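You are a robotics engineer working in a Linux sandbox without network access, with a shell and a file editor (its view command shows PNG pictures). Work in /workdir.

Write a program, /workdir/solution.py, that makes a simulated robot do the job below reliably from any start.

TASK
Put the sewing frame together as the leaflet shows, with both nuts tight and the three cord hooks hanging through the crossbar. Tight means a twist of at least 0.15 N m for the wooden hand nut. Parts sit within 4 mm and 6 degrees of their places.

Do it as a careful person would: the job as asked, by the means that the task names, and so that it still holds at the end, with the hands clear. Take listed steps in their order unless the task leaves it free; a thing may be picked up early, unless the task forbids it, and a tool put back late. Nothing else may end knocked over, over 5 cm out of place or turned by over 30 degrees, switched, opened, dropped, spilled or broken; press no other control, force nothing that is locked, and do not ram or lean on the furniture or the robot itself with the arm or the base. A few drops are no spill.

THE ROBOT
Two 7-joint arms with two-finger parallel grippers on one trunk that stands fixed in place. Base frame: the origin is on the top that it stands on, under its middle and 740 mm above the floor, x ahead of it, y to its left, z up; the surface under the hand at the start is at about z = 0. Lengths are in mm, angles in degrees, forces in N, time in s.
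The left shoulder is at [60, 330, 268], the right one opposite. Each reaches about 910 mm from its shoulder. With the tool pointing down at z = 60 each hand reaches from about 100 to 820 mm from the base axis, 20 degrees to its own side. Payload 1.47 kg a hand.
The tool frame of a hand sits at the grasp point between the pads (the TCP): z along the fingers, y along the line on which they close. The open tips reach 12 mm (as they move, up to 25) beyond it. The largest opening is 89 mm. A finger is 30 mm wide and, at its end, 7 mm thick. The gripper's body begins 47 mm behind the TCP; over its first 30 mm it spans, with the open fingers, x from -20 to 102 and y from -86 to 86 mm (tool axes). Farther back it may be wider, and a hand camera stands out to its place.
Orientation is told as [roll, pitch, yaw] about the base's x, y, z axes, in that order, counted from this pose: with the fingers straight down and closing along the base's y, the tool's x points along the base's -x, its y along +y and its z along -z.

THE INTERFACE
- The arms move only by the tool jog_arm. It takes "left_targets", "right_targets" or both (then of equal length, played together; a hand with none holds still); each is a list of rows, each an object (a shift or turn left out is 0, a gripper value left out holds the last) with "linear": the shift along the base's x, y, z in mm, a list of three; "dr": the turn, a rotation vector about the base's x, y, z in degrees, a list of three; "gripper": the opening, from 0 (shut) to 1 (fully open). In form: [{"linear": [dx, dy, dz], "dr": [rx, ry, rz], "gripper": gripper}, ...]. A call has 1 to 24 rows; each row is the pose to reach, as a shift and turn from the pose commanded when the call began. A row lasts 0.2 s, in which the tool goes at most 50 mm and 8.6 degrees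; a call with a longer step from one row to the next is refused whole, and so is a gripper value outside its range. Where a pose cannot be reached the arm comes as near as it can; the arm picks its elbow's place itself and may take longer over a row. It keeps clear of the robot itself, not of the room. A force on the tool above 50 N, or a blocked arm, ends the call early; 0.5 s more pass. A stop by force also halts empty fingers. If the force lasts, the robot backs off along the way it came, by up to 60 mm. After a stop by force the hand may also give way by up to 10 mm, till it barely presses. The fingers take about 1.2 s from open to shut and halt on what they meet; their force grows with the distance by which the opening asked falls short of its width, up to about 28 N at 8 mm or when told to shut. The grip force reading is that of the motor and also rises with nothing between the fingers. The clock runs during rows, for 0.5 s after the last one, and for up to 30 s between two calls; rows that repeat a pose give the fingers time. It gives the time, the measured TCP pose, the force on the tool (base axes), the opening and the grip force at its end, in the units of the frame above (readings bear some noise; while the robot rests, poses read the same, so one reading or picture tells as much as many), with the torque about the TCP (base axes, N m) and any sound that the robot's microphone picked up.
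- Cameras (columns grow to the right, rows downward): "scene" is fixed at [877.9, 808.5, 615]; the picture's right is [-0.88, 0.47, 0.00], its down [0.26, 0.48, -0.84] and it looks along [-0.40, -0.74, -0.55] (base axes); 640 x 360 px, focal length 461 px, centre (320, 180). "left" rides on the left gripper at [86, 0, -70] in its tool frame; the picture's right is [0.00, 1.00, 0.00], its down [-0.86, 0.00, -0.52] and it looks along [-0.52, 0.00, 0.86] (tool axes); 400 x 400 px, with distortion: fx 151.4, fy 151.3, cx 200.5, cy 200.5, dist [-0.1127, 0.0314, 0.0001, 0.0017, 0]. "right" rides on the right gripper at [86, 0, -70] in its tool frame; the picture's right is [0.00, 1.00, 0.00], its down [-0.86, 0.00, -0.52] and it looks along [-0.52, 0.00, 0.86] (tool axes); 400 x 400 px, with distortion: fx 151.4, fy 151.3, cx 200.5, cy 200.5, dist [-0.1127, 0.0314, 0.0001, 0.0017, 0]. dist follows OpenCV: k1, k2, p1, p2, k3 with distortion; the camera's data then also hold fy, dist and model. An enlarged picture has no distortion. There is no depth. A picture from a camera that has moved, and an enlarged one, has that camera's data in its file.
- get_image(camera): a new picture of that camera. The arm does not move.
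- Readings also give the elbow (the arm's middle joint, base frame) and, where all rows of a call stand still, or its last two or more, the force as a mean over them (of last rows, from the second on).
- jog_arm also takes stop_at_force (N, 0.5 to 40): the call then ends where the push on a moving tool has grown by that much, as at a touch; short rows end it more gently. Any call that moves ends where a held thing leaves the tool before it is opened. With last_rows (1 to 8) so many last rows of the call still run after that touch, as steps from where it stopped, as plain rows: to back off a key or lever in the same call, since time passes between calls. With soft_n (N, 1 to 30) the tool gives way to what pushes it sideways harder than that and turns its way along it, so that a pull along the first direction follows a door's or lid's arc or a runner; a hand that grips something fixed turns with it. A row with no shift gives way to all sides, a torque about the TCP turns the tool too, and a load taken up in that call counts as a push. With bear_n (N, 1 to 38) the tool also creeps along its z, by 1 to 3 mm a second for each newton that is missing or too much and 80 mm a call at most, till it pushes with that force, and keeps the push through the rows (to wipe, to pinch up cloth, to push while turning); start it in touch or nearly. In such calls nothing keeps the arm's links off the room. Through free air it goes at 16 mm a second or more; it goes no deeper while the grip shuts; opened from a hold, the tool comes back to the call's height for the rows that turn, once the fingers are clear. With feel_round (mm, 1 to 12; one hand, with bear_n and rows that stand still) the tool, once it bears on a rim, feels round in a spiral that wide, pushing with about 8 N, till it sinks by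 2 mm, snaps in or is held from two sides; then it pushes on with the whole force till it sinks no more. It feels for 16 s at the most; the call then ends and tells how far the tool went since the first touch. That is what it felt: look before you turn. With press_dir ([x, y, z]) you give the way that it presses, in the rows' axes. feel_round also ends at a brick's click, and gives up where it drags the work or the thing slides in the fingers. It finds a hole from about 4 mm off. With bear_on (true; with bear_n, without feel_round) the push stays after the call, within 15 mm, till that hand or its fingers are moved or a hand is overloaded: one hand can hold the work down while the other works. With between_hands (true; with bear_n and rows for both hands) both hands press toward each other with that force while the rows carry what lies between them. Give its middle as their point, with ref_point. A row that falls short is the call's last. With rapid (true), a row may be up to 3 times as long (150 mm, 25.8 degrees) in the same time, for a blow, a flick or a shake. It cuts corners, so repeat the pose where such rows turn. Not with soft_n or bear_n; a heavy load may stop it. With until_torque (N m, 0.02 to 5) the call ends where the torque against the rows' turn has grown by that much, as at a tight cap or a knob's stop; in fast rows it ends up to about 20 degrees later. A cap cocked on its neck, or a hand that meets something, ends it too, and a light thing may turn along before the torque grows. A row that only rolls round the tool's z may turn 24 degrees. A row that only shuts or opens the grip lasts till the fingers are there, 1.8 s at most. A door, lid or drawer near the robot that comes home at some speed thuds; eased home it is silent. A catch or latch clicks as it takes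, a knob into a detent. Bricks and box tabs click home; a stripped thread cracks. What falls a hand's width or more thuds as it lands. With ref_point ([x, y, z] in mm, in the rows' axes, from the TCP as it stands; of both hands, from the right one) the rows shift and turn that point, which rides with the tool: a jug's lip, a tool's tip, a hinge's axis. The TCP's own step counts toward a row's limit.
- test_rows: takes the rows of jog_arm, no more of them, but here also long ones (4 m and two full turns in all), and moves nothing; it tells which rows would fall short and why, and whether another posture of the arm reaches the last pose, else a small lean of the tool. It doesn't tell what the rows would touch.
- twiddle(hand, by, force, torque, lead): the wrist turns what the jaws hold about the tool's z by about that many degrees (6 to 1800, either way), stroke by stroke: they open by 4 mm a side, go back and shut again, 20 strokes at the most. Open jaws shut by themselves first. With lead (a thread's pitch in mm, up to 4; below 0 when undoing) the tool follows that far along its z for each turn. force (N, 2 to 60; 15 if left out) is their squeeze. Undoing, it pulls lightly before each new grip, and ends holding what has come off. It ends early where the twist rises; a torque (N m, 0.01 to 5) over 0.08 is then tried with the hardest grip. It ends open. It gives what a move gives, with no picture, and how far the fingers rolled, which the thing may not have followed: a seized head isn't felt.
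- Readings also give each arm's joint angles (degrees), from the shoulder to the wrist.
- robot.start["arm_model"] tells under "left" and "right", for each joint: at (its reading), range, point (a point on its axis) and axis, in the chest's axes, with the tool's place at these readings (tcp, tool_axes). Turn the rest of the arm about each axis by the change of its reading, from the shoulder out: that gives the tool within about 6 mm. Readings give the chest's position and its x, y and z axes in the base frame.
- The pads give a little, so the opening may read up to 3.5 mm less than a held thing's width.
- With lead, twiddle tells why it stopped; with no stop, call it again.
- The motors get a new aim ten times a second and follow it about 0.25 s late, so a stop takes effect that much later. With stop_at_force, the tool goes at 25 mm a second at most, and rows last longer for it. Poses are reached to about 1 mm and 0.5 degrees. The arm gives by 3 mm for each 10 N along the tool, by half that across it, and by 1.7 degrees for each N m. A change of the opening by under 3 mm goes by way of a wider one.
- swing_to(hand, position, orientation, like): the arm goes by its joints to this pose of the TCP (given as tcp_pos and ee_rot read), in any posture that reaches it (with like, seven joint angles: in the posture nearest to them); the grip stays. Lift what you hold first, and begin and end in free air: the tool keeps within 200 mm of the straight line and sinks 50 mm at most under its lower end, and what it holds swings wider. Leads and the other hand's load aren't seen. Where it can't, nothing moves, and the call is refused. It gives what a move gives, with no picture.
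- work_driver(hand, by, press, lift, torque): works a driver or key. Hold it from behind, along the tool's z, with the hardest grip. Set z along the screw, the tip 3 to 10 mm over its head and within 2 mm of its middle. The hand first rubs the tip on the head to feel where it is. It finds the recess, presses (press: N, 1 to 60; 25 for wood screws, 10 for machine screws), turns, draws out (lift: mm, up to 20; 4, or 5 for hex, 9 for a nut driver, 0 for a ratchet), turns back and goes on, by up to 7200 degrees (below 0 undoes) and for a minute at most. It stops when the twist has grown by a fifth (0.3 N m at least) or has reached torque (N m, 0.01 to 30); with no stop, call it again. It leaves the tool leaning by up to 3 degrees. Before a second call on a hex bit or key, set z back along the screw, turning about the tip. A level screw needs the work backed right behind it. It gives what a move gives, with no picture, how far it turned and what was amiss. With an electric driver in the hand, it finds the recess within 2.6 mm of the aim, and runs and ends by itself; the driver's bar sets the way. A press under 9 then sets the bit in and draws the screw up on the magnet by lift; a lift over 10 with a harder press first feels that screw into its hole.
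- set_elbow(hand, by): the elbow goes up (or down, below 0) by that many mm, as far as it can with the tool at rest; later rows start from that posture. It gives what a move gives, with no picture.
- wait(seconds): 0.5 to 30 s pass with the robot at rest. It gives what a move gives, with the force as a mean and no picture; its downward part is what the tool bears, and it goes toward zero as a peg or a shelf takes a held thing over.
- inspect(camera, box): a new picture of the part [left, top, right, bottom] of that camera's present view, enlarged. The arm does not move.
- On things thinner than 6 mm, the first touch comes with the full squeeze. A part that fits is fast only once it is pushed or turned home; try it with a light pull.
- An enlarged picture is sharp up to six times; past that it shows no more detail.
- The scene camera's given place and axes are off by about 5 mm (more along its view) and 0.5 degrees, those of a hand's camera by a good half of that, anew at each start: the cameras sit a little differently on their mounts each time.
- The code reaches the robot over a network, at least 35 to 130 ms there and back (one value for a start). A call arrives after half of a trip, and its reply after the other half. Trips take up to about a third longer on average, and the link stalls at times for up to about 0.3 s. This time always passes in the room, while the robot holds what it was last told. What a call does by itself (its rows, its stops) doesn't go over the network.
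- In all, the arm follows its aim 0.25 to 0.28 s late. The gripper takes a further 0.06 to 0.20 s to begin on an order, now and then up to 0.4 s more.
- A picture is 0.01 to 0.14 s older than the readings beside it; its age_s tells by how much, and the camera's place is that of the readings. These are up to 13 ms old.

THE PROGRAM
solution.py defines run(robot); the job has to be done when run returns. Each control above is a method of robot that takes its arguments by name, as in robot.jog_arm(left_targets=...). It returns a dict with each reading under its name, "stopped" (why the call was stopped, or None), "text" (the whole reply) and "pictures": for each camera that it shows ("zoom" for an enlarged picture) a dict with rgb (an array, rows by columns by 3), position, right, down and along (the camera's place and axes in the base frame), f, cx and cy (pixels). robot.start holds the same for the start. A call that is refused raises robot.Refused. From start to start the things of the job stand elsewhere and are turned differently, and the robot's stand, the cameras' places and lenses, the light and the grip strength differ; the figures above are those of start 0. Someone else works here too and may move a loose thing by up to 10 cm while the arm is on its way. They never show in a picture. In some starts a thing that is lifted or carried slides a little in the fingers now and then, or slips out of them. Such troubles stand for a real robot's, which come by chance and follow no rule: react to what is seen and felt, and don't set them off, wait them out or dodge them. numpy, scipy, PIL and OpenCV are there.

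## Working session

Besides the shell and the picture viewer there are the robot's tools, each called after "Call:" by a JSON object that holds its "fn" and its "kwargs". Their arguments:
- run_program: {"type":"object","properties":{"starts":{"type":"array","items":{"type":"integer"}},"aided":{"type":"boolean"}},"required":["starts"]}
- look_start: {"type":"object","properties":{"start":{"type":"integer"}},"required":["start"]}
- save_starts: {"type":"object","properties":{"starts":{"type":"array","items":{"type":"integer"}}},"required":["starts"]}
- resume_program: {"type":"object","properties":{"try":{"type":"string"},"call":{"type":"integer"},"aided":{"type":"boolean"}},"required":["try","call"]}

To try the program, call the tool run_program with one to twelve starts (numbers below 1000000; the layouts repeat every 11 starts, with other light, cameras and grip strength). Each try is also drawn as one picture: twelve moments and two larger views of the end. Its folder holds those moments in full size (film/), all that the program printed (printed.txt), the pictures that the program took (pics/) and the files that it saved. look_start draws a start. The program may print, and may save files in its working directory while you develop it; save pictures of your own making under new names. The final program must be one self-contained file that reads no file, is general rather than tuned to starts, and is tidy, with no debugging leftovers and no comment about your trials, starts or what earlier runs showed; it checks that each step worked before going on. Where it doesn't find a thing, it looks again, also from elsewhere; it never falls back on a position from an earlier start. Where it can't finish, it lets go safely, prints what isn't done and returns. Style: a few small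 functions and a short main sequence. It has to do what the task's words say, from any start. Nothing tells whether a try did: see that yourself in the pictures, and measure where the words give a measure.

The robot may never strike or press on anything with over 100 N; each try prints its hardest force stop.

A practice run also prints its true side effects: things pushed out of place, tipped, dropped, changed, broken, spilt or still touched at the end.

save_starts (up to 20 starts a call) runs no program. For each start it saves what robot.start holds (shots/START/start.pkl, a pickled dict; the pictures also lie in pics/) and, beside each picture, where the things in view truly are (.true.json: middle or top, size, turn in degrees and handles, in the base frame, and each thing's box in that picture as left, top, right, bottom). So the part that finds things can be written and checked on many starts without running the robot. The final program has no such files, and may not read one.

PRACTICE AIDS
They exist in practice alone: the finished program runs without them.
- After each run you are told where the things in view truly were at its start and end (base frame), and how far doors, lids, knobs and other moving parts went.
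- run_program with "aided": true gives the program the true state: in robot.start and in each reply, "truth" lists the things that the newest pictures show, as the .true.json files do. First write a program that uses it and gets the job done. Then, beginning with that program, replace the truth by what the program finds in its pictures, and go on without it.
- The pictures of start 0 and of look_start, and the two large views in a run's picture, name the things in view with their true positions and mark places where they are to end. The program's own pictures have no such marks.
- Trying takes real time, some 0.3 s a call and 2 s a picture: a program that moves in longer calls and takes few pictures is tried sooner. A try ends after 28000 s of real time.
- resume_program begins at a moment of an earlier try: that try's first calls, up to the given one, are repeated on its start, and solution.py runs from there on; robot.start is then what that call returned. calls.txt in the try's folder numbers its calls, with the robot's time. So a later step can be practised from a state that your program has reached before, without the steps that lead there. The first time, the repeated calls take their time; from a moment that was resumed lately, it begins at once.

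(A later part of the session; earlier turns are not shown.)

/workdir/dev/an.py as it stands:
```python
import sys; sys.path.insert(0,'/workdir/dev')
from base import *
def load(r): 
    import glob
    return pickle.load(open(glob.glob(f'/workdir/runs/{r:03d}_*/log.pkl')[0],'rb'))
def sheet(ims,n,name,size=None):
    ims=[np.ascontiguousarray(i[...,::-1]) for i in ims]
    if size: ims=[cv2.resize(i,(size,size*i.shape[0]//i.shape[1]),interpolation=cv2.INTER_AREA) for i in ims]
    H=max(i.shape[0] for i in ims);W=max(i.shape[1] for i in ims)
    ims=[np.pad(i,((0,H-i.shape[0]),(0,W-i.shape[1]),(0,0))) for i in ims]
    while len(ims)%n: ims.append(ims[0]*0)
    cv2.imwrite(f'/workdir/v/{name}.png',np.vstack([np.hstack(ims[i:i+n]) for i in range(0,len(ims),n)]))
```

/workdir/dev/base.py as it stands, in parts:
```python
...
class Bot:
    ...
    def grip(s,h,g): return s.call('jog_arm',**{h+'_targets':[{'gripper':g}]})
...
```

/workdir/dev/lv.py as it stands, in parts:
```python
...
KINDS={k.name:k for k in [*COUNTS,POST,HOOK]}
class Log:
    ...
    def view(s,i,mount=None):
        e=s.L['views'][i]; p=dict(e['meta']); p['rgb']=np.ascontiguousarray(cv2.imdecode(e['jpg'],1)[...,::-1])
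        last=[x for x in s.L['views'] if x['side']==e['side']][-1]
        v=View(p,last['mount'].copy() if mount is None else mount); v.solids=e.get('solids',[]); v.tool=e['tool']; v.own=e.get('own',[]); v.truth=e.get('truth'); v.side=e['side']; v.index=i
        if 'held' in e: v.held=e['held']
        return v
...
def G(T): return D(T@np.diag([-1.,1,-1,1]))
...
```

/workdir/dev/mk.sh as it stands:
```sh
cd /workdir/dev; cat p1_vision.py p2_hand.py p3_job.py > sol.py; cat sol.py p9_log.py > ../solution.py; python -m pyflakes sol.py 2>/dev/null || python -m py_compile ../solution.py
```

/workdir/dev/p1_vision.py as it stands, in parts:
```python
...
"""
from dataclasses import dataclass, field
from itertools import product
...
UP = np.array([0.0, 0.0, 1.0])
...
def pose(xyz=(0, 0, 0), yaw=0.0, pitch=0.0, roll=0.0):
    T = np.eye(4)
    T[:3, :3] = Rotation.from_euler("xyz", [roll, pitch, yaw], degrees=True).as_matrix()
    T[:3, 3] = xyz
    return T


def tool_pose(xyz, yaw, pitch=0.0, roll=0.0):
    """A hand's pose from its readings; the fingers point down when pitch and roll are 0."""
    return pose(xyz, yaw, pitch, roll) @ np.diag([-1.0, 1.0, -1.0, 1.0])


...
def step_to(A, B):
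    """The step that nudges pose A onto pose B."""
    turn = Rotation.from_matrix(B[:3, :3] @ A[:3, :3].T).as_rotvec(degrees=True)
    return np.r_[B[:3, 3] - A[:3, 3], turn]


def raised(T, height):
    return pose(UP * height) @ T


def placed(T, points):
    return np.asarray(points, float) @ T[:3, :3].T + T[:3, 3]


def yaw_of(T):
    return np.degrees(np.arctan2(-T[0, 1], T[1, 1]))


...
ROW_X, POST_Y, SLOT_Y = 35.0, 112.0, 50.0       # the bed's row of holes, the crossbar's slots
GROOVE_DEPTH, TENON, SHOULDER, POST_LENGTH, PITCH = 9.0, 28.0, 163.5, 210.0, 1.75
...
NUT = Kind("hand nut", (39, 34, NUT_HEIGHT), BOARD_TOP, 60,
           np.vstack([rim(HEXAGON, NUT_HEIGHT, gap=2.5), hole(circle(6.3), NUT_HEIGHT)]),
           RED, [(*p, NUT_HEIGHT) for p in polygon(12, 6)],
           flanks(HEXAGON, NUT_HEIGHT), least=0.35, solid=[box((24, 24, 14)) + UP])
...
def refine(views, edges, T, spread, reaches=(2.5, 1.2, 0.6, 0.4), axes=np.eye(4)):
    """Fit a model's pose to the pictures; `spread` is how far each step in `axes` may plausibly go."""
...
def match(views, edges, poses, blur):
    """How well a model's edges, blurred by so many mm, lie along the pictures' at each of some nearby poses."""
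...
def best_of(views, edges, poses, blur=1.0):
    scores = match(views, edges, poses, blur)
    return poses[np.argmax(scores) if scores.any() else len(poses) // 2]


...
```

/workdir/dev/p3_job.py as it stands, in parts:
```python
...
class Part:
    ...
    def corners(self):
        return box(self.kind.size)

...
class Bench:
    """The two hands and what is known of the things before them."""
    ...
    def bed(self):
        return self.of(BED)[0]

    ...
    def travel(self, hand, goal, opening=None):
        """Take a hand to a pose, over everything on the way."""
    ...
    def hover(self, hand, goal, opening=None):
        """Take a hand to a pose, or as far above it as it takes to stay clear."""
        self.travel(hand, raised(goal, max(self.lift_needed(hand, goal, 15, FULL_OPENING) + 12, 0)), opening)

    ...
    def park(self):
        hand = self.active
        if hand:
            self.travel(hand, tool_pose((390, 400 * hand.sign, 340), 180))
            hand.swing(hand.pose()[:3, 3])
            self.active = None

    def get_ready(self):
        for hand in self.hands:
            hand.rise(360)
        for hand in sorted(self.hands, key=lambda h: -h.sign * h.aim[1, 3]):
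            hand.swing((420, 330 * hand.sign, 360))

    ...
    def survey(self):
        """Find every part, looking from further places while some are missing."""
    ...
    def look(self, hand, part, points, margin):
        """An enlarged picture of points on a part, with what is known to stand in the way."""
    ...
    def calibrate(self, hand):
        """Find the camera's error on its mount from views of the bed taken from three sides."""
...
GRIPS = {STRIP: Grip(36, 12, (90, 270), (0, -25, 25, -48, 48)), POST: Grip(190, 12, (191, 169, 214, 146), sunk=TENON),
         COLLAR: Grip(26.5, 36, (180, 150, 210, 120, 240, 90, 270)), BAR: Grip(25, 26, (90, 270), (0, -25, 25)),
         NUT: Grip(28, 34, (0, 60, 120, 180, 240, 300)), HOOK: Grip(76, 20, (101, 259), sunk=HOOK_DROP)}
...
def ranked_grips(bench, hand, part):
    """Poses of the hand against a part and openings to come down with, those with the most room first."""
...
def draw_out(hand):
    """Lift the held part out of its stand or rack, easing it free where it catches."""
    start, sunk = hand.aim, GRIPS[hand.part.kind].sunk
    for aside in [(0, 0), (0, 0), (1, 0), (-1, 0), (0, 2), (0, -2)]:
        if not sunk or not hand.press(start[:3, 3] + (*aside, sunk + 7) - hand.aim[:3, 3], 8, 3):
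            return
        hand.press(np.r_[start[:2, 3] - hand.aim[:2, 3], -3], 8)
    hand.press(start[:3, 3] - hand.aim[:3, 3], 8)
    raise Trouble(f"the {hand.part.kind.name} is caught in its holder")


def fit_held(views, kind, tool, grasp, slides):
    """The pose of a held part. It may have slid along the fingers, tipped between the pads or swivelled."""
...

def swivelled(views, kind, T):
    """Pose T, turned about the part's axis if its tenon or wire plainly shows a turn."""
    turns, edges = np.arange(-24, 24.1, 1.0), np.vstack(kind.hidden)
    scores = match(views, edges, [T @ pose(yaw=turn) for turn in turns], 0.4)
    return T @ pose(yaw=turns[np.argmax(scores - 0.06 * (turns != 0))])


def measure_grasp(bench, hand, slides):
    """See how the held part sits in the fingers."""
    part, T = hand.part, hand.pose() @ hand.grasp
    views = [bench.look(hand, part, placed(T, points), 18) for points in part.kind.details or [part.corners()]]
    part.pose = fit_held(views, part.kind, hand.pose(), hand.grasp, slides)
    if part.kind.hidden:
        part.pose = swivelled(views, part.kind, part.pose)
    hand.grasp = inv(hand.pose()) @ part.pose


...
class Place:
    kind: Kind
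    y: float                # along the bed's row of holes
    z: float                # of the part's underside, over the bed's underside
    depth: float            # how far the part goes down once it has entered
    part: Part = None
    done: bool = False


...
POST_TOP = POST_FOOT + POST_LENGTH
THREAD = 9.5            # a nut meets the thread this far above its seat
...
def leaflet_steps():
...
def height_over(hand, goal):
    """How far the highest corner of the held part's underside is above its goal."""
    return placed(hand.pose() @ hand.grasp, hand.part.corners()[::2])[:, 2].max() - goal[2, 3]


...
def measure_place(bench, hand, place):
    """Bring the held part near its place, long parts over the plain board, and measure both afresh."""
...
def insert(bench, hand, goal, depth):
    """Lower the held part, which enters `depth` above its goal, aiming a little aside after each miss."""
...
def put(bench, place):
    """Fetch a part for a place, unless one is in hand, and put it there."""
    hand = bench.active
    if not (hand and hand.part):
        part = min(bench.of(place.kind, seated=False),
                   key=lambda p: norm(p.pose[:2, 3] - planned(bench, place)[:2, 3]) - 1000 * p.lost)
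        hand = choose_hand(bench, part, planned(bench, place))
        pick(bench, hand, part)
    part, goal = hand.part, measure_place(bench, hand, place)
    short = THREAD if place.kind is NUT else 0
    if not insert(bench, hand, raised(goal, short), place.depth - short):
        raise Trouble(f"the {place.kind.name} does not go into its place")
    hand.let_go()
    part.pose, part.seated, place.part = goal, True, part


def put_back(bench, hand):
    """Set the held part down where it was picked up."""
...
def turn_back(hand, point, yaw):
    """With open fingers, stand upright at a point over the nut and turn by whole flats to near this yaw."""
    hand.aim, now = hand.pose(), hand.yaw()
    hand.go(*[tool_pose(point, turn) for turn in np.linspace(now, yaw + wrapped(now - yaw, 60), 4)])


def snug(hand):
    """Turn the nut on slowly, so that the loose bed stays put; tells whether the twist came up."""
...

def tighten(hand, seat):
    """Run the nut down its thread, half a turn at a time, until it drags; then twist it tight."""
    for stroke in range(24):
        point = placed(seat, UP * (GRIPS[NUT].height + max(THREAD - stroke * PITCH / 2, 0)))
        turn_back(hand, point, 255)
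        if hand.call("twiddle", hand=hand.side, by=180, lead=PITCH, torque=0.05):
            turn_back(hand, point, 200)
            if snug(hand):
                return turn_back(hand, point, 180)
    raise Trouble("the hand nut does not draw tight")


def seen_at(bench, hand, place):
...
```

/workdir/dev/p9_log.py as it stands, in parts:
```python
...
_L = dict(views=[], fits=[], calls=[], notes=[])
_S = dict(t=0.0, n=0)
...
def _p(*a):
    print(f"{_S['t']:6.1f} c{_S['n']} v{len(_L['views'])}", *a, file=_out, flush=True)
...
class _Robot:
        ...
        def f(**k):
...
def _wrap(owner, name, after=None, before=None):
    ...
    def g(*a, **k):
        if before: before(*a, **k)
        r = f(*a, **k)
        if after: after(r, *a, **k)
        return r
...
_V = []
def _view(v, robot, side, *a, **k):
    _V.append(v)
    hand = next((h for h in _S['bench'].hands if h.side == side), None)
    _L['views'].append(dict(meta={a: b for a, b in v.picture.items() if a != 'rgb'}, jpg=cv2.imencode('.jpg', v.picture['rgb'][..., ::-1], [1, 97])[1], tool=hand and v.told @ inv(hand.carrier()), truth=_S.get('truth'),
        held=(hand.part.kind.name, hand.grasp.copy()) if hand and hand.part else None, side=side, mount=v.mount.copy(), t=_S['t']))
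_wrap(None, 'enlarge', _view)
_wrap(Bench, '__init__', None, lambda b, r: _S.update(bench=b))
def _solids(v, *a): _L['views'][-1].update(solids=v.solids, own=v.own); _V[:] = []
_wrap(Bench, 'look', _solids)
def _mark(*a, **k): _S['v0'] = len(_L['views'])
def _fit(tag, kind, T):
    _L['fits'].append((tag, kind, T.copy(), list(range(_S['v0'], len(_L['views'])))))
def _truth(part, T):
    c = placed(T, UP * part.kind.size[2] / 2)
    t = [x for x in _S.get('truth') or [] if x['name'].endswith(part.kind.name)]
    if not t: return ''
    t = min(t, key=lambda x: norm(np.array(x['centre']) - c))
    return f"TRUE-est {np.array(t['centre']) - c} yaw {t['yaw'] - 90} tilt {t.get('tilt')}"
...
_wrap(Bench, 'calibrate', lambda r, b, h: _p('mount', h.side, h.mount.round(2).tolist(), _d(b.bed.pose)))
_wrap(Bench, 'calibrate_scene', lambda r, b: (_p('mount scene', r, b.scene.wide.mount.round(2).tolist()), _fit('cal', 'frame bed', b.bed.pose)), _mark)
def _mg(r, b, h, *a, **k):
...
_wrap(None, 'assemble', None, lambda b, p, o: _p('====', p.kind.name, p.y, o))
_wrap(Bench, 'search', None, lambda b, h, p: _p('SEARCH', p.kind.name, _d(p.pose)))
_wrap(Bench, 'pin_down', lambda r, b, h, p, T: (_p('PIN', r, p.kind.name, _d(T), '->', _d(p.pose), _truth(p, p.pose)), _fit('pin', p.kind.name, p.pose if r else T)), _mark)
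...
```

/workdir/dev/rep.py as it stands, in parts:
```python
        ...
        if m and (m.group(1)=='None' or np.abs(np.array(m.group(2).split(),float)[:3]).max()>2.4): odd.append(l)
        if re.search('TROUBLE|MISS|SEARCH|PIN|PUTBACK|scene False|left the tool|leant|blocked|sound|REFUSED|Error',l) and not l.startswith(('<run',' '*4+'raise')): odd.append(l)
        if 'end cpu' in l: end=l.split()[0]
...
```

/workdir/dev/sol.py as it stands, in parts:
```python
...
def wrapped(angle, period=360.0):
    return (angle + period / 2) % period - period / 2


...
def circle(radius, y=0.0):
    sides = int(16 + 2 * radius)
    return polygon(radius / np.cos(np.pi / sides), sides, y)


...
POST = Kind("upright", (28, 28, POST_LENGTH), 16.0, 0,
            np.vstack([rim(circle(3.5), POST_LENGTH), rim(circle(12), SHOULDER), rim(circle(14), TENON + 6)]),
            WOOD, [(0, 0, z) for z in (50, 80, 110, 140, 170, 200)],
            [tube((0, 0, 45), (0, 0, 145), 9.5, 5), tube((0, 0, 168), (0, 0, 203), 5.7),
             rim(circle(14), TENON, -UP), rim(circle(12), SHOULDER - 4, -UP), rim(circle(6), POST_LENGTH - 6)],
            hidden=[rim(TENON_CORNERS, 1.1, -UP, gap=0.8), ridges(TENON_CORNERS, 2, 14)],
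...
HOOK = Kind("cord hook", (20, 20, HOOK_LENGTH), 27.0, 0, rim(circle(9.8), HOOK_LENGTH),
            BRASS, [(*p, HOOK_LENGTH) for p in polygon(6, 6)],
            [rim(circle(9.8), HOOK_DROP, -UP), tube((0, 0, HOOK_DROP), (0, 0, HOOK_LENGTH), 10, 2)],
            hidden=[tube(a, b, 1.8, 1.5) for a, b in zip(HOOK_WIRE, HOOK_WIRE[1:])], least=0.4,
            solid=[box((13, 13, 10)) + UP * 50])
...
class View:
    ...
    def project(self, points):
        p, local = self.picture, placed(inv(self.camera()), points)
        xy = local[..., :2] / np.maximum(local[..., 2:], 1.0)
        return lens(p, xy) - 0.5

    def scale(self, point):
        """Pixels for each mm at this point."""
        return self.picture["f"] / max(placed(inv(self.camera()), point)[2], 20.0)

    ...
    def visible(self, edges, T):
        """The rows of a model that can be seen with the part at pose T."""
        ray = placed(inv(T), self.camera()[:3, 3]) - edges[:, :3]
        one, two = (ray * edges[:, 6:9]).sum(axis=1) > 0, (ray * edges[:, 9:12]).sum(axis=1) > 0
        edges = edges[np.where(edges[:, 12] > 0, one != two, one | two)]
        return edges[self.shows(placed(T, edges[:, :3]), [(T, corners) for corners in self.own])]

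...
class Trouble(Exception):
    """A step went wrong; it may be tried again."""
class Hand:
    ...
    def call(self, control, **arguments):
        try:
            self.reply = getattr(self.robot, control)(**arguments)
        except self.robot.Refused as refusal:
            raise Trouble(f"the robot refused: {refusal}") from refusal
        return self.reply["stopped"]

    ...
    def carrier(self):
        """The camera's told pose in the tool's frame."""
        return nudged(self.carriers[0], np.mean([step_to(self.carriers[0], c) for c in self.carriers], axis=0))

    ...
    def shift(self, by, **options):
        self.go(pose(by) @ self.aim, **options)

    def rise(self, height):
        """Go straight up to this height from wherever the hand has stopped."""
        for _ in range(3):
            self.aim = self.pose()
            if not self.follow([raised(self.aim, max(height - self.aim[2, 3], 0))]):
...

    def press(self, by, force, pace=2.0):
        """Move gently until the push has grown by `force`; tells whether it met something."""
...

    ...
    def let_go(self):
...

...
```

```bash
cd /workdir/dev
python - <<'EOF'
s = open('p3_job.py').read()
def rep(a, b):
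    global s
    assert s.count(a) == 1, (s.count(a), a)
    s = s.replace(a, b)
rep('''    hand.press(start[:3, 3] - hand.aim[:3, 3], 8)
    raise Trouble(f"the {hand.part.kind.name} is caught in its holder")''','''    hand.press(start[:3, 3] - hand.aim[:3, 3], 8)
    hand.let_go()
    raise Trouble("the part is caught in its holder")''')
rep('''    part: Part = None
    done: bool = False
''','''    part: Part = None       # what has been put there ...
    seat: np.ndarray = None     # ... and the pose at which it is to sit
    done: bool = False
''')
rep('''    hand = bench.active
    if not (hand and hand.part):
''','''    hand = bench.active
    if not hand.part:
''')
rep('''    part, goal = hand.part, measure_place(bench, hand, place)
    short = THREAD if place.kind is NUT else 0
    if not insert(bench, hand, raised(goal, short), place.depth - short):
        raise Trouble(f"the {place.kind.name} does not go into its place")
    hand.let_go()
    part.pose, part.seated, place.part = goal, True, part
''','''    place.seat, short = measure_place(bench, hand, place), THREAD * (place.kind is NUT)
    if not insert(bench, hand, raised(place.seat, short), place.depth - short):
        raise Trouble(f"the {place.kind.name} does not go into its place")
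    place.part, hand.part.pose, hand.part.seated = hand.part, raised(place.seat, short), True
    hand.let_go()
''')
a = s.index('def tighten(hand, seat):')
s = s[:a] + '''def tighten(hand, place):
    """Run the nut down its thread, half a turn at a time, until it drags; then twist it tight."""
    height = place.part.pose[2, 3] - place.seat[2, 3]
    for stroke in range(24):
        point = placed(place.seat, UP * (GRIPS[NUT].height + max(height - stroke * PITCH / 2, 0)))
        turn_back(hand, point, 255)
        if hand.call("twiddle", hand=hand.side, by=180, lead=PITCH, torque=0.05):
            turn_back(hand, point, 200)
            if snug(hand):
                return turn_back(hand, point, 180)


def seen_at(bench, hand, place):
    """The pose of a part that was put in its place, where it may have stuck on the way; None if it is gone."""
    kind, seat = place.kind, place.seat
    views = [bench.look(hand, place.part, placed(seat, place.part.corners()), 20)]
    turns = np.arange(0, 60, 4) if kind is NUT else [0]
    fits = []
    for doubt, heights in [(0, [0]), (0.1, np.arange(3, place.depth + 3))]:
        T = best_of(views, kind.edges, [seat @ pose(UP * z, turn) for z, turn in product(heights, turns)])
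        T = refine(views, kind.edges, T, (2, 2, 0.3, 1, 1, 3 if kind.period else 0))
        fits.append((match(views, kind.edges, [T], 0.4)[0] - doubt, T))
    score, T = max(fits, key=lambda fit: fit[0])
    return T if score > 0.35 else None


def confirm(bench, hand, place):
    """Make sure that a part sits in its place, looking from other sides if need be."""
    part = place.part
    for yaw in (None, 215, 145):
        if yaw:
            bench.hover(hand, tool_pose(placed(place.seat, (30, 0, part.kind.size[2] + 70)), yaw))
        T = seen_at(bench, hand, place)
        if T is not None and T[2, 3] - place.seat[2, 3] < 2.5:
            part.pose = place.seat
            return
    part.pose, part.lost = (place.seat, True) if T is None else (T, False)
    if part.lost or part.kind is not NUT:
        part.seated, place.part = False, None
    raise Trouble(f"the {part.kind.name} does not sit in its place")


def assemble(bench, place):
    """One step of the leaflet, from where an earlier attempt has left it."""
    if not place.part:
        put(bench, place)
    elif place.kind is NUT:
        on_part, opening = ranked_grips(bench, bench.active, place.part)[0]
        bench.travel(bench.active, place.part.pose @ on_part, opening)
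    hand = bench.active
    tight = place.kind is not NUT or tighten(hand, place)
    hand.shift(UP * 55)
    confirm(bench, hand, place)
    if not tight:
        raise Trouble("the hand nut does not draw tight")
    place.done = True


def carry_out(bench, place):
    """Do a step, trying again after a mishap, and every other time with a fresh grip."""
    for attempt in range(7):
        hand = bench.active
        try:
            if attempt:
                hand.rise(hand.aim[2, 3] + 30)
            if hand.part and attempt % 2 == 0:
                put_back(bench, hand)
            return assemble(bench, place)
        except Trouble as trouble:
            print(f"Trying again: {trouble}.")
    raise Trouble(f"the {place.kind.name} could not be put in its place")


def withdraw(bench):
    """Set down whatever is still held and take the hand off the work."""
    with suppress(Trouble):
        if bench.active and bench.active.part:
            put_back(bench, bench.active)
    with suppress(Trouble):
        bench.park()


def run(robot):
    bench, places = Bench(robot), leaflet_steps()
    try:
        bench.get_ready()
        bench.survey()
        for hand in bench.hands[::-1]:
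            bench.calibrate(hand)
        for place in places:
            carry_out(bench, place)
    except Trouble as trouble:
        print(f"Giving up: {trouble}. Not done:", ", ".join(place.kind.name for place in places if not place.done))
    withdraw(bench)
'''
rep('''            if snug(hand):
                return turn_back(hand, point, 180)
''','''            if snug(hand):
                turn_back(hand, point, 180)
                return True
    return False
''')
rep('''then twist it tight."""''','''then twist it; tells if it is tight."""''')
open('p3_job.py','w').write(s)
s = open('p1_vision.py').read()
rep('from dataclasses import', 'from contextlib import suppress\nfrom dataclasses import')
open('p1_vision.py','w').write(s)

s = open('p9_log.py').read()
a = s.index('_V = []'); b = s.index('_wrap(Bench, \'__init__\'')
s = s[:a] + '''def _view(v, hand, *a, **k):
    _L['views'].append(dict(meta={a: b for a, b in v.picture.items() if a != 'rgb'}, jpg=cv2.imencode('.jpg', v.picture['rgb'][..., ::-1], [1, 97])[1], tool=v.told @ inv(hand.carrier()), truth=_S.get('truth'),
        held=(hand.part.kind.name, hand.grasp.copy()) if hand.part else None, side=hand.side, mount=v.mount.copy(), t=_S['t'], solids=v.solids))
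_wrap(Hand, 'look', _view)
''' + s[b:]
rep("; _V[:] = []", "")
a = s.index("_wrap(Bench, 'calibrate_scene'"); b = s.index("_wrap(Bench, 'search'")
s = s[:a] + '''def _fh(r, views, kind, *a): _S['score'] = match(views, np.vstack([kind.edges, *kind.hidden]), [r], 0.4)[0]
_wrap(None, 'fit_held', _fh)
def _mg(r, b, h, *a, **k):
    d = step_to(_S['g0'], h.grasp)
    _p('grasp', h.part.kind.name, round(_S['score'], 2), 'moved', d, 'w', h['width'], 'yaw', round(yaw_of(h.part.pose), 1), _truth(h.part, h.part.pose)); _fit('grasp', h.part.kind.name, h.part.pose)
_wrap(None, 'measure_grasp', _mg, lambda b, h, *a, **k: (_mark(), _S.update(g0=h.grasp.copy())))
_wrap(None, 'feel_slide', lambda r, b, h, *a: _p('FELT' if abs(h.grasp[2, 3] - _S['g0'][2, 3]) > 0 else 'felt', round(h.grasp[2, 3] - _S['g0'][2, 3], 1)), lambda b, h, *a: _S.update(g0=h.grasp.copy()))
_wrap(None, 'sink', lambda r, h, g, *a: _p('lowered', r, round(height_over(h, g), 1), (h.pose() @ h.grasp)[:2, 3] - g[:2, 3], 'from', _S['from']), lambda h, g: _S.update({'from': (h.pose() @ h.grasp)[:2, 3] - g[:2, 3]}))
_wrap(None, 'post_tip', lambda r, b, h, y: (_p('tip', y, 'lean', r - placed(b.bed.pose, (ROW_X, y, POST_TOP))), _fit('tip', 'tip', pose(r - UP * POST_LENGTH))), _mark)
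def _seen(r, b, h, pl):
    T = pl.seat if r is None else r
    _p('seat', pl.kind.name, None if r is None else round(r[2, 3] - pl.seat[2, 3], 1), step_to(pl.seat, T), _truth(pl.part, T)); _fit('seat', pl.kind.name, T)
_wrap(None, 'seen_at', _seen, _mark)
_wrap(None, 'assemble', None, lambda b, p: _p('====', p.kind.name, p.y))
''' + s[b:]
open('p9_log.py','w').write(s)
s = open('rep.py').read()
rep("TROUBLE|MISS|", "TROUBLE|FELT|MISS|")
open('rep.py','w').write(s)
EOF
sh mk.sh; ls; cat tfit.py | head -60
```

```text
an.py
base.py
e1.py
e2.py
e3.py
e4.py
fit0.py
fixL.npy
lv.py
m1.py
m2.py
miss.py
mk.sh
old
old15
p1_vision.py
p2_hand.py
p3_job.py
p3_job_half.bak
p9_log.py
rep.py
slides.py
slides2.py
sol.py
t1.py
t16.py
t2.py
t3.py
t4.py
t5.py
t6.py
tfit.py
tfit2.py
tsurvey.py
x1.py
from lv import *
from multiprocessing import Pool
def one(d):
    run,s=int(d.split('/')[-1][:3]),int(d.split('start')[1])
    L=Log(run,s); out=[]
    for tag,k,T,vs in L.fits:
        if tag!='grasp': continue
        K=KINDS[k]; views=[v for v in map(L.view,vs) if v.side!='scene']; v=views[0]
        if not v.truth: continue
        tool,g=v.tool,v.held[1].copy()
        c=placed(tool@g,UP*K.size[2]/2)
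        t=[x for x in v.truth if x['name'].endswith(k)]
        if not t: continue
        t=min(t,key=lambda x:norm(np.array(x['centre'])-c)); tc=np.array(t['centre'])
        if norm(tc-c)>45: continue
        first=abs(g[1,3])<1e-9
        if K in (POST,STRIP):
            if abs(tc[2]-c[2])>2.5: g=inv(tool)@pose(UP*(tc[2]-c[2]))@tool@g
            slides=[0]
        else: slides=np.arange(-8,10.1,1)
        F=fit_held(views,K,tool,g,slides); y0=yaw_of(F); gain=0
        if K.hidden:
            F2=swivelled(views,K,F); e=np.vstack(K.hidden); sc=match(views,e,[F@pose(yaw=a) for a in range(-24,25)],.4); gain=(sc.max()-sc[24],sc.argmax()-24); F=F2
        e=tc-placed(F,UP*K.size[2]/2); ey=wrapped(t['yaw']-90-yaw_of(F),180)
        out.append((k,run,s,vs[0],first,e,ey,step_to(T,F),match(views,np.vstack([K.edges,*K.hidden]),[F],.4)[0],gain,wrapped(t['yaw']-90-y0,180)))
    return out
with Pool(2) as p: R=sum(p.map(one,sorted(glob.glob('/workdir/runs/01[45]_*'))),[])
pickle.dump(R,open('/tmp/tfit.pkl','wb'))
for k in sorted({r[0] for r in R}):
    rows=[r for r in R if r[0]==k]; E=np.array([r[5] for r in rows]); print(k,len(rows),'mean',E.mean(0),'sd',E.std(0),'minscore',min(r[8] for r in rows).round(2))
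    for r in rows:
        if abs(r[5]).max()>2 or (k in('upright','cord hook') and abs(r[6])>2) or abs(r[7][:3]).max()>1.2: print('    ',*r[1:5],'err',r[5].round(1),round(r[6],1),'vs old',r[7].round(1),round(r[8],2),np.round(r[9],2))
```

```bash
cd /workdir/dev; cat > thook.py <<'EOF'
from lv import *
R=pickle.load(open('/tmp/tfit.pkl','rb'))
for r in R:
    if r[0]=='cord hook' and abs(r[10])>2: print(r[1:5], r[5], r[6], r[8], r[9], r[10])
EOF
python thook.py
```

```text
(14, 1, 101, np.False_) [-0.55  1.78  0.24] -2.9577347786751034 0.7903253197947256 (np.float64(0.0), np.int64(-24)) -2.9577347786751034
(14, 10, 107, np.False_) [ 0.14  0.56 -0.17] -2.2670030535926884 0.732612387824809 (np.float64(0.0), np.int64(-24)) -2.2670030535926884
(14, 3, 115, np.False_) [0.28 2.43 1.44] -7.474111079650356 0.6818251660255468 (np.float64(0.0), np.int64(-24)) -7.474111079650356
(14, 7, 120, np.True_) [ 0.01  0.44 -0.48] -9.211743260765232 0.6697949351345018 (np.float64(0.023902621891611187), np.int64(-11)) -9.211743260765232
(14, 7, 122, np.False_) [-0.3   2.    0.84] 3.736377319962074 0.6929348858411234 (np.float64(0.0), np.int64(-24)) 3.736377319962074
(14, 9, 106, np.True_) [-0.29  0.19 -0.47] -12.949871914943174 0.6888664810994949 (np.float64(0.007166100078619508), np.int64(2)) -12.949871914943174
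(14, 9, 108, np.False_) [0.54 1.78 0.23] -12.375313191873303 0.7891293916843495 (np.float64(0.0), np.int64(-24)) -12.375313191873303
(14, 9, 115, np.False_) [-1.19 -0.02 -0.74] 3.1662267435982443 0.6605553562232735 (np.float64(0.0), np.int64(-24)) 3.1662267435982443
```

```bash
cd /workdir/dev; cat > thook2.py <<'EOF'
from lv import *
R=pickle.load(open('/tmp/tfit.pkl','rb'))
ims=[]
for run,s,i in [(14,7,120),(14,9,106),(14,9,115),(14,7,106),(15,0,None),(15,3,None)]:
    if i is None or True:
        c=[r for r in R if r[0]=='cord hook' and r[1:3]==(run,s) and r[4] and (i is None or abs(r[3]-i)<8)]
        if not c: continue
        i=c[0][3]
    L=Log(run,s); v=L.view(i); F=fit_held([v],HOOK,v.tool,v.held[1],np.arange(-8,10.1))
    im=v.picture['rgb'].copy(); print(run,s,i,im.shape,v.scale(F[:3,3]),G(v.tool),c[0][10])
    uv=v.project(placed(F,[(0,0,9)]))[0].astype(int)
    im2=im.copy()
    for u in v.project(placed(F,v.visible(np.vstack(HOOK.hidden),F)[:,:3])): cv2.circle(im2,(int(u[0]*16),int(u[1]*16)),8,(0,0,255),-1,cv2.LINE_AA,4)
    ims.append((im,cv2.resize(im2[max(uv[1]-60,0):uv[1]+60,max(uv[0]-60,0):uv[0]+60],(400,400),interpolation=cv2.INTER_CUBIC)))
sheet([a for a,b in ims]+[b for a,b in ims],len(ims),'a',300)
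EOF
python thook2.py
```

```text
14 7 113 (400, 400, 3) 4.023266699684842 [433.4 -73.4 328.8] rpy[ -0.1   0.1 -89.6] -0.07497408181103538
14 9 99 (400, 400, 3) 3.9512015976706087 [433.3 -21.  329.1] rpy[  0.   0. -90.] -0.9010207216364563
14 9 113 (400, 400, 3) 3.951858760191616 [431.6  79.  329.9] rpy[  0.3   0.1 -89.9] -0.028963301786674833
14 7 106 (400, 400, 3) 4.003324754054016 [ 434.5 -123.   329.8] rpy[  0.    0.1 -89.8] -0.23142002742854118
```

View /workdir/v/a.png

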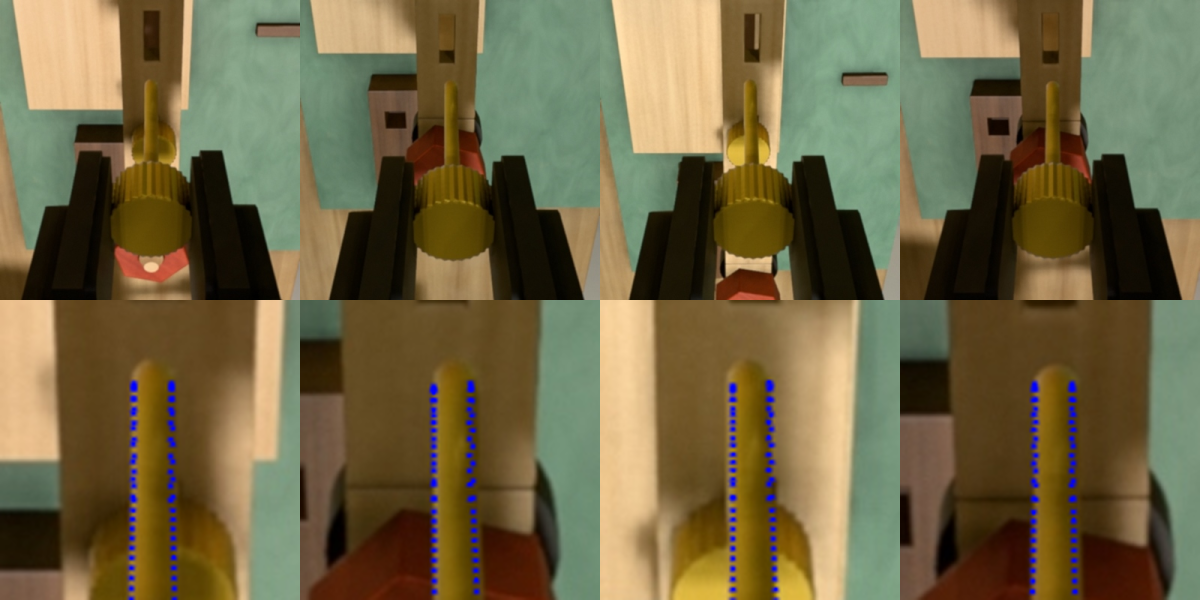

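```bash
cd /workdir/dev; cat > thook2.py <<'EOF'
from lv import *
R=pickle.load(open('/tmp/tfit.pkl','rb'))
ims=[]
c15=[r for r in R if r[0]=='cord hook' and r[1]==15 and r[4]]
print([(r[2],r[3],round(r[10],1)) for r in c15])
for run,s,i in [(14,7,120),(14,9,106),c15[0][1:4],c15[4][1:4],c15[8][1:4]]:
    L=Log(run,s); v=L.view(i); F=fit_held([v],HOOK,v.tool,v.held[1],np.arange(-8,10.1))
    im=v.picture['rgb'].copy(); print(run,s,i,im.shape,v.scale(F[:3,3]),G(v.tool))
    uv=v.project(placed(F,[(0,0,9)]))[0].astype(int)
    im2=im.copy()
    for u in v.project(placed(F,v.visible(np.vstack(HOOK.hidden),F)[:,:3])): cv2.circle(im2,(int(u[0]*16),int(u[1]*16)),8,(0,0,255),-1,cv2.LINE_AA,4)
    ims.append((im,cv2.resize(im2[max(uv[1]-50,0):uv[1]+50,max(uv[0]-50,0):uv[0]+50],(400,400),interpolation=cv2.INTER_CUBIC)))
sheet([a for a,b in ims]+[b for a,b in ims],len(ims),'a',280)
EOF
python thook2.py
```

```text
[(12, 99, np.float64(-0.1)), (12, 105, np.float64(0.4)), (12, 111, np.float64(0.4)), (13, 98, np.float64(-0.2)), (13, 104, np.float64(-0.2)), (13, 115, np.float64(-0.2)), (14, 92, np.float64(0.2)), (14, 98, np.float64(0.2)), (14, 109, np.float64(-0.1)), (17, 90, np.float64(-0.0)), (17, 96, np.float64(-0.0)), (17, 102, np.float64(0.4)), (18, 105, np.float64(0.2)), (18, 111, np.float64(0.2)), (18, 122, np.float64(0.6)), (19, 86, np.float64(-0.0)), (19, 92, np.float64(-0.1)), (19, 103, np.float64(0.4))]
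14 7 120 (400, 400, 3) 4.032009049146698 [433.3 -21.9 328.7] rpy[ -0.1   0.1 -89.8]
14 9 106 (400, 400, 3) 3.9435256207393916 [434.1  30.4 328.3] rpy[  0.3  -0.  -89.9]
15 12 99 (400, 400, 3) 3.8423879094797337 [ 494.2 -121.3  314.5] rpy[  -0.1   -0.1 -101.2]
15 13 104 (400, 400, 3) 3.963520132153061 [494.1  28.  313.5] rpy[   0.1    0.  -100.7]
15 14 109 (400, 400, 3) 3.8890079979564462 [397.5  27.5 296.3] rpy[   0.1    0.4 -100.8]
```

View /workdir/v/a.png

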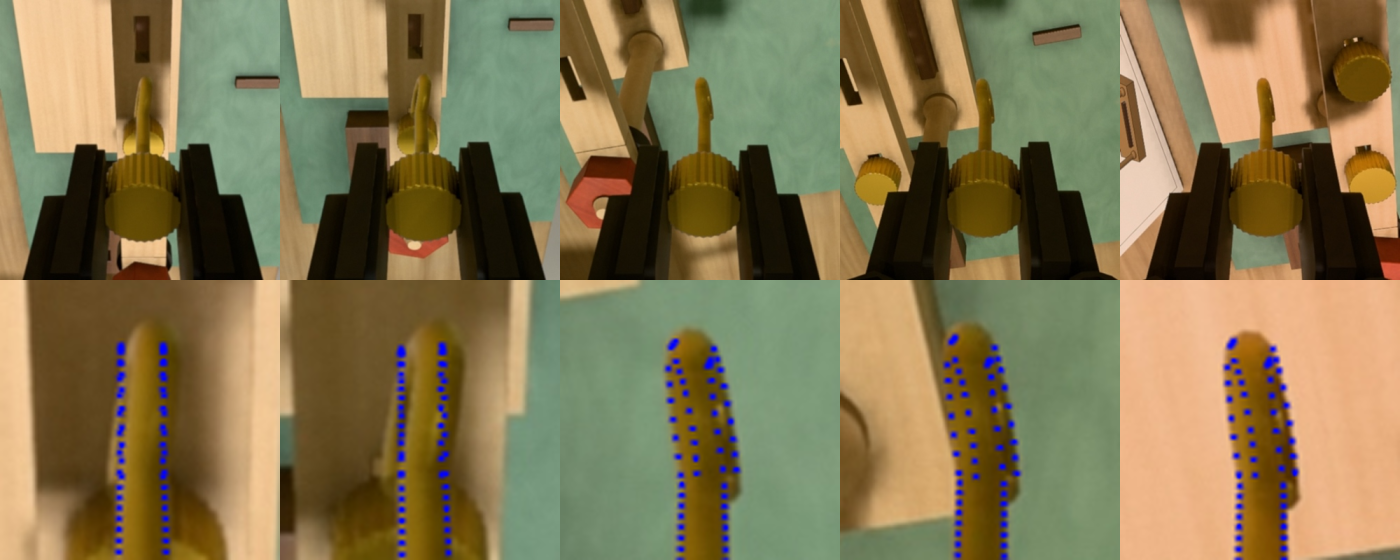

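```bash
cd /workdir/dev; cat > thook3.py <<'EOF'
from lv import *
from multiprocessing import Pool
R=pickle.load(open('/tmp/tfit.pkl','rb'))
C=[r for r in R if r[0]=='cord hook' and r[4] and (r[1]==15 or abs(r[10])>8)]
E=np.vstack(HOOK.hidden); J=E[E[:,2]<17]
def sw(views,T,edges,turns,dead,blur):
    sc=np.array([match(views,edges,[T@pose(yaw=a)],blur)[0] for a in turns])
    return turns[np.argmax(sc-dead*(turns!=0))], sc.max()-sc[len(turns)//2]
def one(r):
    L=Log(r[1],r[2]); v=L.view(r[3]); out=[]
    for p in (0,-22.5,-10,10,22.5):
        g=v.held[1]@pose(yaw=p)
        F=fit_held([v],HOOK,v.tool,g,np.arange(-8,10.1))
        true=r[10]-p
        turns=np.arange(-36,36.1,2)
        o=[]
        for edges,blur in [(E,.4),(J,.4),(J,.25)]:
            a,gain=sw([v],F,edges,turns,0.0,blur); o+=[a-true,gain]
        out.append(o)
    return out
with Pool(2) as p: O=np.array(p.map(one,C))
np.set_printoptions(precision=2,linewidth=220)
for j,p in enumerate((0,-22.5,-10,10,22.5)):
    for k in range(3): print(p,k,O[:,j,2*k].round().astype(int),'gain',np.percentile(O[2:,j,2*k+1],[0,50,100]))
EOF
time python thook3.py
```

```text
0 0 [-3 15 -4 -4 -4 -4  0 -4 -4 -4 -4  2 -2 -2 -2 -2 -7 -4 -6 -4] gain [0.   0.01 0.02]
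0 1 [-3 15 -4 -4 -2  0  0 -2 -4 -4 -4  0  0 -2 -2 -4 -7 -4 -6 -4] gain [0.   0.01 0.04]
0 2 [-3 13 -2  0  0  2  0  0  0 -2 -2  0 -2 -2  0 -2 -1  0 -4 -4] gain [0.   0.   0.04]
-22.5 0 [ -3  14  -8  -9  -9 -10 -10  -4  -9  -9 -10 -14  -8  -1  -5  -5  -7  -6  -8  -5] gain [0.05 0.11 0.24]
-22.5 1 [ -3  14  -8  -9  -9 -10 -10  -4  -9  -9 -10 -14  -8  -1  -5  -5  -5  -6  -8  -5] gain [0.1  0.25 0.48]
-22.5 2 [ -3  12  -8  -9  -9  -6  -8   2  -9  -9  -8 -12  -6  -1  -1  -3  -3  -4 -10  -1] gain [0.12 0.28 0.55]
-10 0 [ -3   5  -6  -6 -10  -4  -4  -6  -4  -2  -4   0  -8  -8  -4  -6  -5  -6 -10  -4] gain [0.   0.02 0.04]
-10 1 [-3  5 -4 -4 -8 -2 -2 -4 -6 -2 -4  0 -8 -8 -2 -6 -5 -6 -8 -4] gain [0.   0.05 0.08]
-10 2 [ -3   5   0   0  -8   0   0   0   0  -2  -2   0  -8  -8   0  -2  -3  -2 -12   0] gain [0.   0.11 0.14]
10 0 [-3 17 -4 -4 -2  0  0 -6 -6 -4 -4  2 -6 -2 -2 -6 -5 -4 -6 -4] gain [0.05 0.1  0.13]
10 1 [-3 17 -4 -4 -2  2 -2 -4 -6 -2 -4  4 -6 -2 -2 -6 -5 -4 -6 -4] gain [0.11 0.21 0.27]
10 2 [-3 15  0 -2 -2  2  0  2  0 -2  0  2  2  0  0 -2 -5 -2 -4  0] gain [0.19 0.3  0.39]
22.5 0 [12 15 -3 -6 -4 17 17 -3  0 -4 -7  5 -3 -4 -2 -2 -6 -3 -7 -4] gain [0.02 0.21 0.29]
22.5 1 [12 15 -5 -6 -4 19 17 -3  2 -4 -7  3 -1 -4 -2 -2 -6 -3 -5 -2] gain [0.02 0.41 0.59]
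22.5 2 [-4 13  1 -6 -4 21 19  1  2 -2  1  3 -1 -4  0 -2  0  3 -3  0] gain [0.03 0.43 0.6 ]
real	1m31.184s
user	2m44.560s
sys	0m2.112s
```

```bash
cd /workdir/dev; cat > thook3.py <<'EOF'
from lv import *
from multiprocessing import Pool
R=pickle.load(open('/tmp/tfit.pkl','rb'))
K=KINDS[sys.argv[1]]
C=[r for r in R if r[0]==K.name and r[4] and (r[1]==15 or abs(r[10])>8) and abs(r[5]).max()<2][:18]
E=np.vstack(K.hidden); J=E[E[:,2]<17]; ALL=np.vstack([K.edges,E])
def one(r):
    L=Log(r[1],r[2]); views=[L.view(r[3]+i) for i in range(max(len(K.details),1))]; v=views[0]; out=[]
    for p in (0,-22.5,-10,10,22.5):
        g=v.held[1]@pose(yaw=p)
        F=fit_held(views,K,v.tool,g,[0])
        fits=[]
        for a in np.arange(-24,25,6):
            T=refine(views,ALL,F@pose(yaw=a),(1,.5,0,.15 if K is POST else .5,1,3*(a!=0)),(1.0,.5,.4),v.tool)
            fits.append((match(views,J,[T],.25)[0],a,T))
        s,a,T=max(fits,key=lambda f:f[0])
        out.append([wrapped(yaw_of(T)-yaw_of(F)-(r[10]-p),90 if K is POST else 360),s-fits[4][0]])
    return out
with Pool(2) as p: O=np.array(p.map(one,C))
np.set_printoptions(precision=2,linewidth=220)
for j,p in enumerate((0,-22.5,-10,10,22.5)):
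    print(p,O[:,j,0].round().astype(int),'gain',O[:,j,1])
EOF
time python thook3.py "cord hook"; python thook3.py upright
```

```text
0 [-3 13  0  0  0  2  0  3  2  0  1  0  0 -1  1  0 -1  1] gain [0.08 0.   0.   0.   0.   0.02 0.   0.01 0.   0.   0.   0.   0.   0.01 0.01 0.   0.   0.  ]
-22.5 [ -4  13  -7   0  -7  -5  -4 -10  -6  -6  -8   2   1  -7   1   1   1  -6] gain [0.22 0.08 0.21 0.41 0.29 0.33 0.24 0.44 0.37 0.43 0.29 0.32 0.31 0.2  0.48 0.37 0.49 0.32]
-10 [ -4   3   1  -4  -4   3   1   2   2  -1   1   2  -4  -4   2   0   0 -10] gain [0.02 0.   0.06 0.09 0.12 0.12 0.08 0.13 0.14 0.11 0.16 0.14 0.11 0.02 0.1  0.13 0.19 0.  ]
10 [-2 16  1  0  1  2  1 -2  1 -1  1  1 -3 -1  1  0 -5  0] gain [0.23 0.15 0.3  0.29 0.21 0.36 0.21 0.37 0.31 0.22 0.25 0.19 0.07 0.25 0.37 0.24 0.36 0.32]
22.5 [ 9 17  1 -2  0 23 17  0  1 10  2  1 -1  0  0 -1 -1  3] gain [0.17 0.36 0.55 0.28 0.18 0.   0.02 0.46 0.52 0.01 0.5  0.45 0.19 0.23 0.47 0.32 0.5  0.46]
0 [ 1 -2 -1 -1 -1 -1 -1 -3 -2  0 -1 -1 -1 -2  0 -2 -1 -2] gain [0.03 0.02 0.   0.01 0.01 0.01 0.01 0.03 0.05 0.   0.   0.01 0.02 0.01 0.01 0.02 0.01 0.  ]
-22.5 [ 1 -2 -5 -1  1 -1 -1 -5 -2 -1 -1 -1 -1  0  0 -1 -2 -2] gain [0.68 0.75 0.14 0.72 0.64 0.77 0.81 0.7  0.85 0.78 0.81 0.72 0.75 0.56 0.78 0.77 0.75 0.8 ]
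-10 [ 1 -2 -2 -1 -1 -1 -1 -5 -2 -1 -1 -1 -1 -1  0 -2 -1 -1] gain [0.47 0.31 0.17 0.34 0.35 0.36 0.36 0.16 0.34 0.38 0.41 0.31 0.35 0.25 0.34 0.36 0.41 0.42]
10 [ 2 -2 -2 -1 -2 -1 -1 -5 -2 -1 -1 -1 -1 -1  0 -2 -1 -1] gain [0.32 0.49 0.23 0.46 0.41 0.49 0.48 0.44 0.57 0.44 0.45 0.46 0.47 0.37 0.45 0.5  0.49 0.52]
22.5 [ 1 -2 28 -1 -2 -1 -1 -4 -1 -1 -1 -1 -1 -1  0 -2 -2 -2] gain [0.83 0.66 0.03 0.61 0.41 0.05 0.71 0.5  0.05 0.69 0.7  0.6  0.64 0.39 0.64 0.66 0.69 0.7 ]
real	0m20.828s
user	0m34.510s
sys	0m5.463s
```

```bash
cd /workdir/dev
python - <<'EOF'
s = open('p3_job.py').read()
a = s.index('def swivelled'); b = s.index('def measure_grasp')
s = s[:a] + '''def swivelled(views, kind, tool, T):
    """Pose T, turned about the part's axis if its tenon or its bent wire plainly shows a turn."""
    edges = np.vstack([kind.edges, *kind.hidden])
    fits = [refine(views, edges, T @ pose(yaw=turn), (1, 0.5, 0, 0.3, 1, 3), (1.0, 0.5, 0.4), tool)
            for turn in range(-24, 25, 6)]
    return max([T, *fits], key=lambda F: match(views, edges[edges[:, 2] < 17], [F], 0.25)[0] - 0.08 * (F is not T))


''' + s[b:]
s = s.replace("swivelled(views, part.kind, part.pose)", "swivelled(views, part.kind, hand.pose(), part.pose)")
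open('p3_job.py','w').write(s)
EOF
sh mk.sh
cat > thook4.py <<'EOF'
from lv import *
from multiprocessing import Pool
R=pickle.load(open('/tmp/tfit.pkl','rb'))
C=[r for r in R if r[0] in('upright','cord hook') and r[4] and abs(r[5]).max()<2]
def one(r):
    K=KINDS[r[0]]; L=Log(r[1],r[2]); views=[L.view(r[3]+i) for i in range(max(len(K.details),1))]; v=views[0]
    if any(x.side=='scene' for x in views): return None
    F=fit_held(views,K,v.tool,v.held[1],[0]); T=swivelled(views,K,v.tool,F)
    return None if T is F else (r[:4],round(r[10],1),step_to(F,T))
with Pool(2) as p: print(len(C),*[x for x in p.map(one,C) if x],sep='\n')
EOF
python thook4.py
```

```text
77
(('cord hook', 14, 1, 106), np.float64(-0.1), array([ 0.61, -0.13, -0.  , -0.35, -0.4 , -6.89]))
(('cord hook', 14, 7, 120), np.float64(-9.2), array([  0.04,   0.76,   0.  ,   0.75,  -0.12, -12.67]))
(('upright', 15, 17, 39), np.float64(0.0), array([-0.07, -0.32,  0.  , -0.44,  0.27, -2.52]))
```

```bash
cd /workdir/dev; sed -i 's/- 0.08 \* (F is not T)/- 0.1 * (F is not T)/' p3_job.py; sh mk.sh; python - <<'EOF'
import ast,builtins,sys
src=open('/workdir/dev/sol.py').read(); t=ast.parse(src)
defs=set(dir(builtins))
for n in ast.walk(t):
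    if isinstance(n,(ast.FunctionDef,ast.ClassDef)): defs.add(n.name)
    if isinstance(n,ast.arg): defs.add(n.arg)
    if isinstance(n,ast.Name) and isinstance(n.ctx,ast.Store): defs.add(n.id)
    if isinstance(n,ast.alias): defs.add((n.asname or n.name))
    if isinstance(n,ast.ExceptHandler) and n.name: defs.add(n.name)
used={n.id for n in ast.walk(t) if isinstance(n,ast.Name) and isinstance(n.ctx,ast.Load)}|{n.attr for n in ast.walk(t) if isinstance(n,ast.Attribute)}
print('undefined',{n.id for n in ast.walk(t) if isinstance(n,ast.Name)}-defs)
print('unused',defs-set(dir(builtins))-used)
print('long',[i+1 for i,l in enumerate(src.split('\n')) if len(l)>120])
EOF
cd /tmp && python -c "
import sys; sys.path.insert(0,'/workdir'); import solution"
```

```text
undefined set()
unused {'__getitem__', '_', 'run', '__init__', '__post_init__'}
long [519, 736]
```

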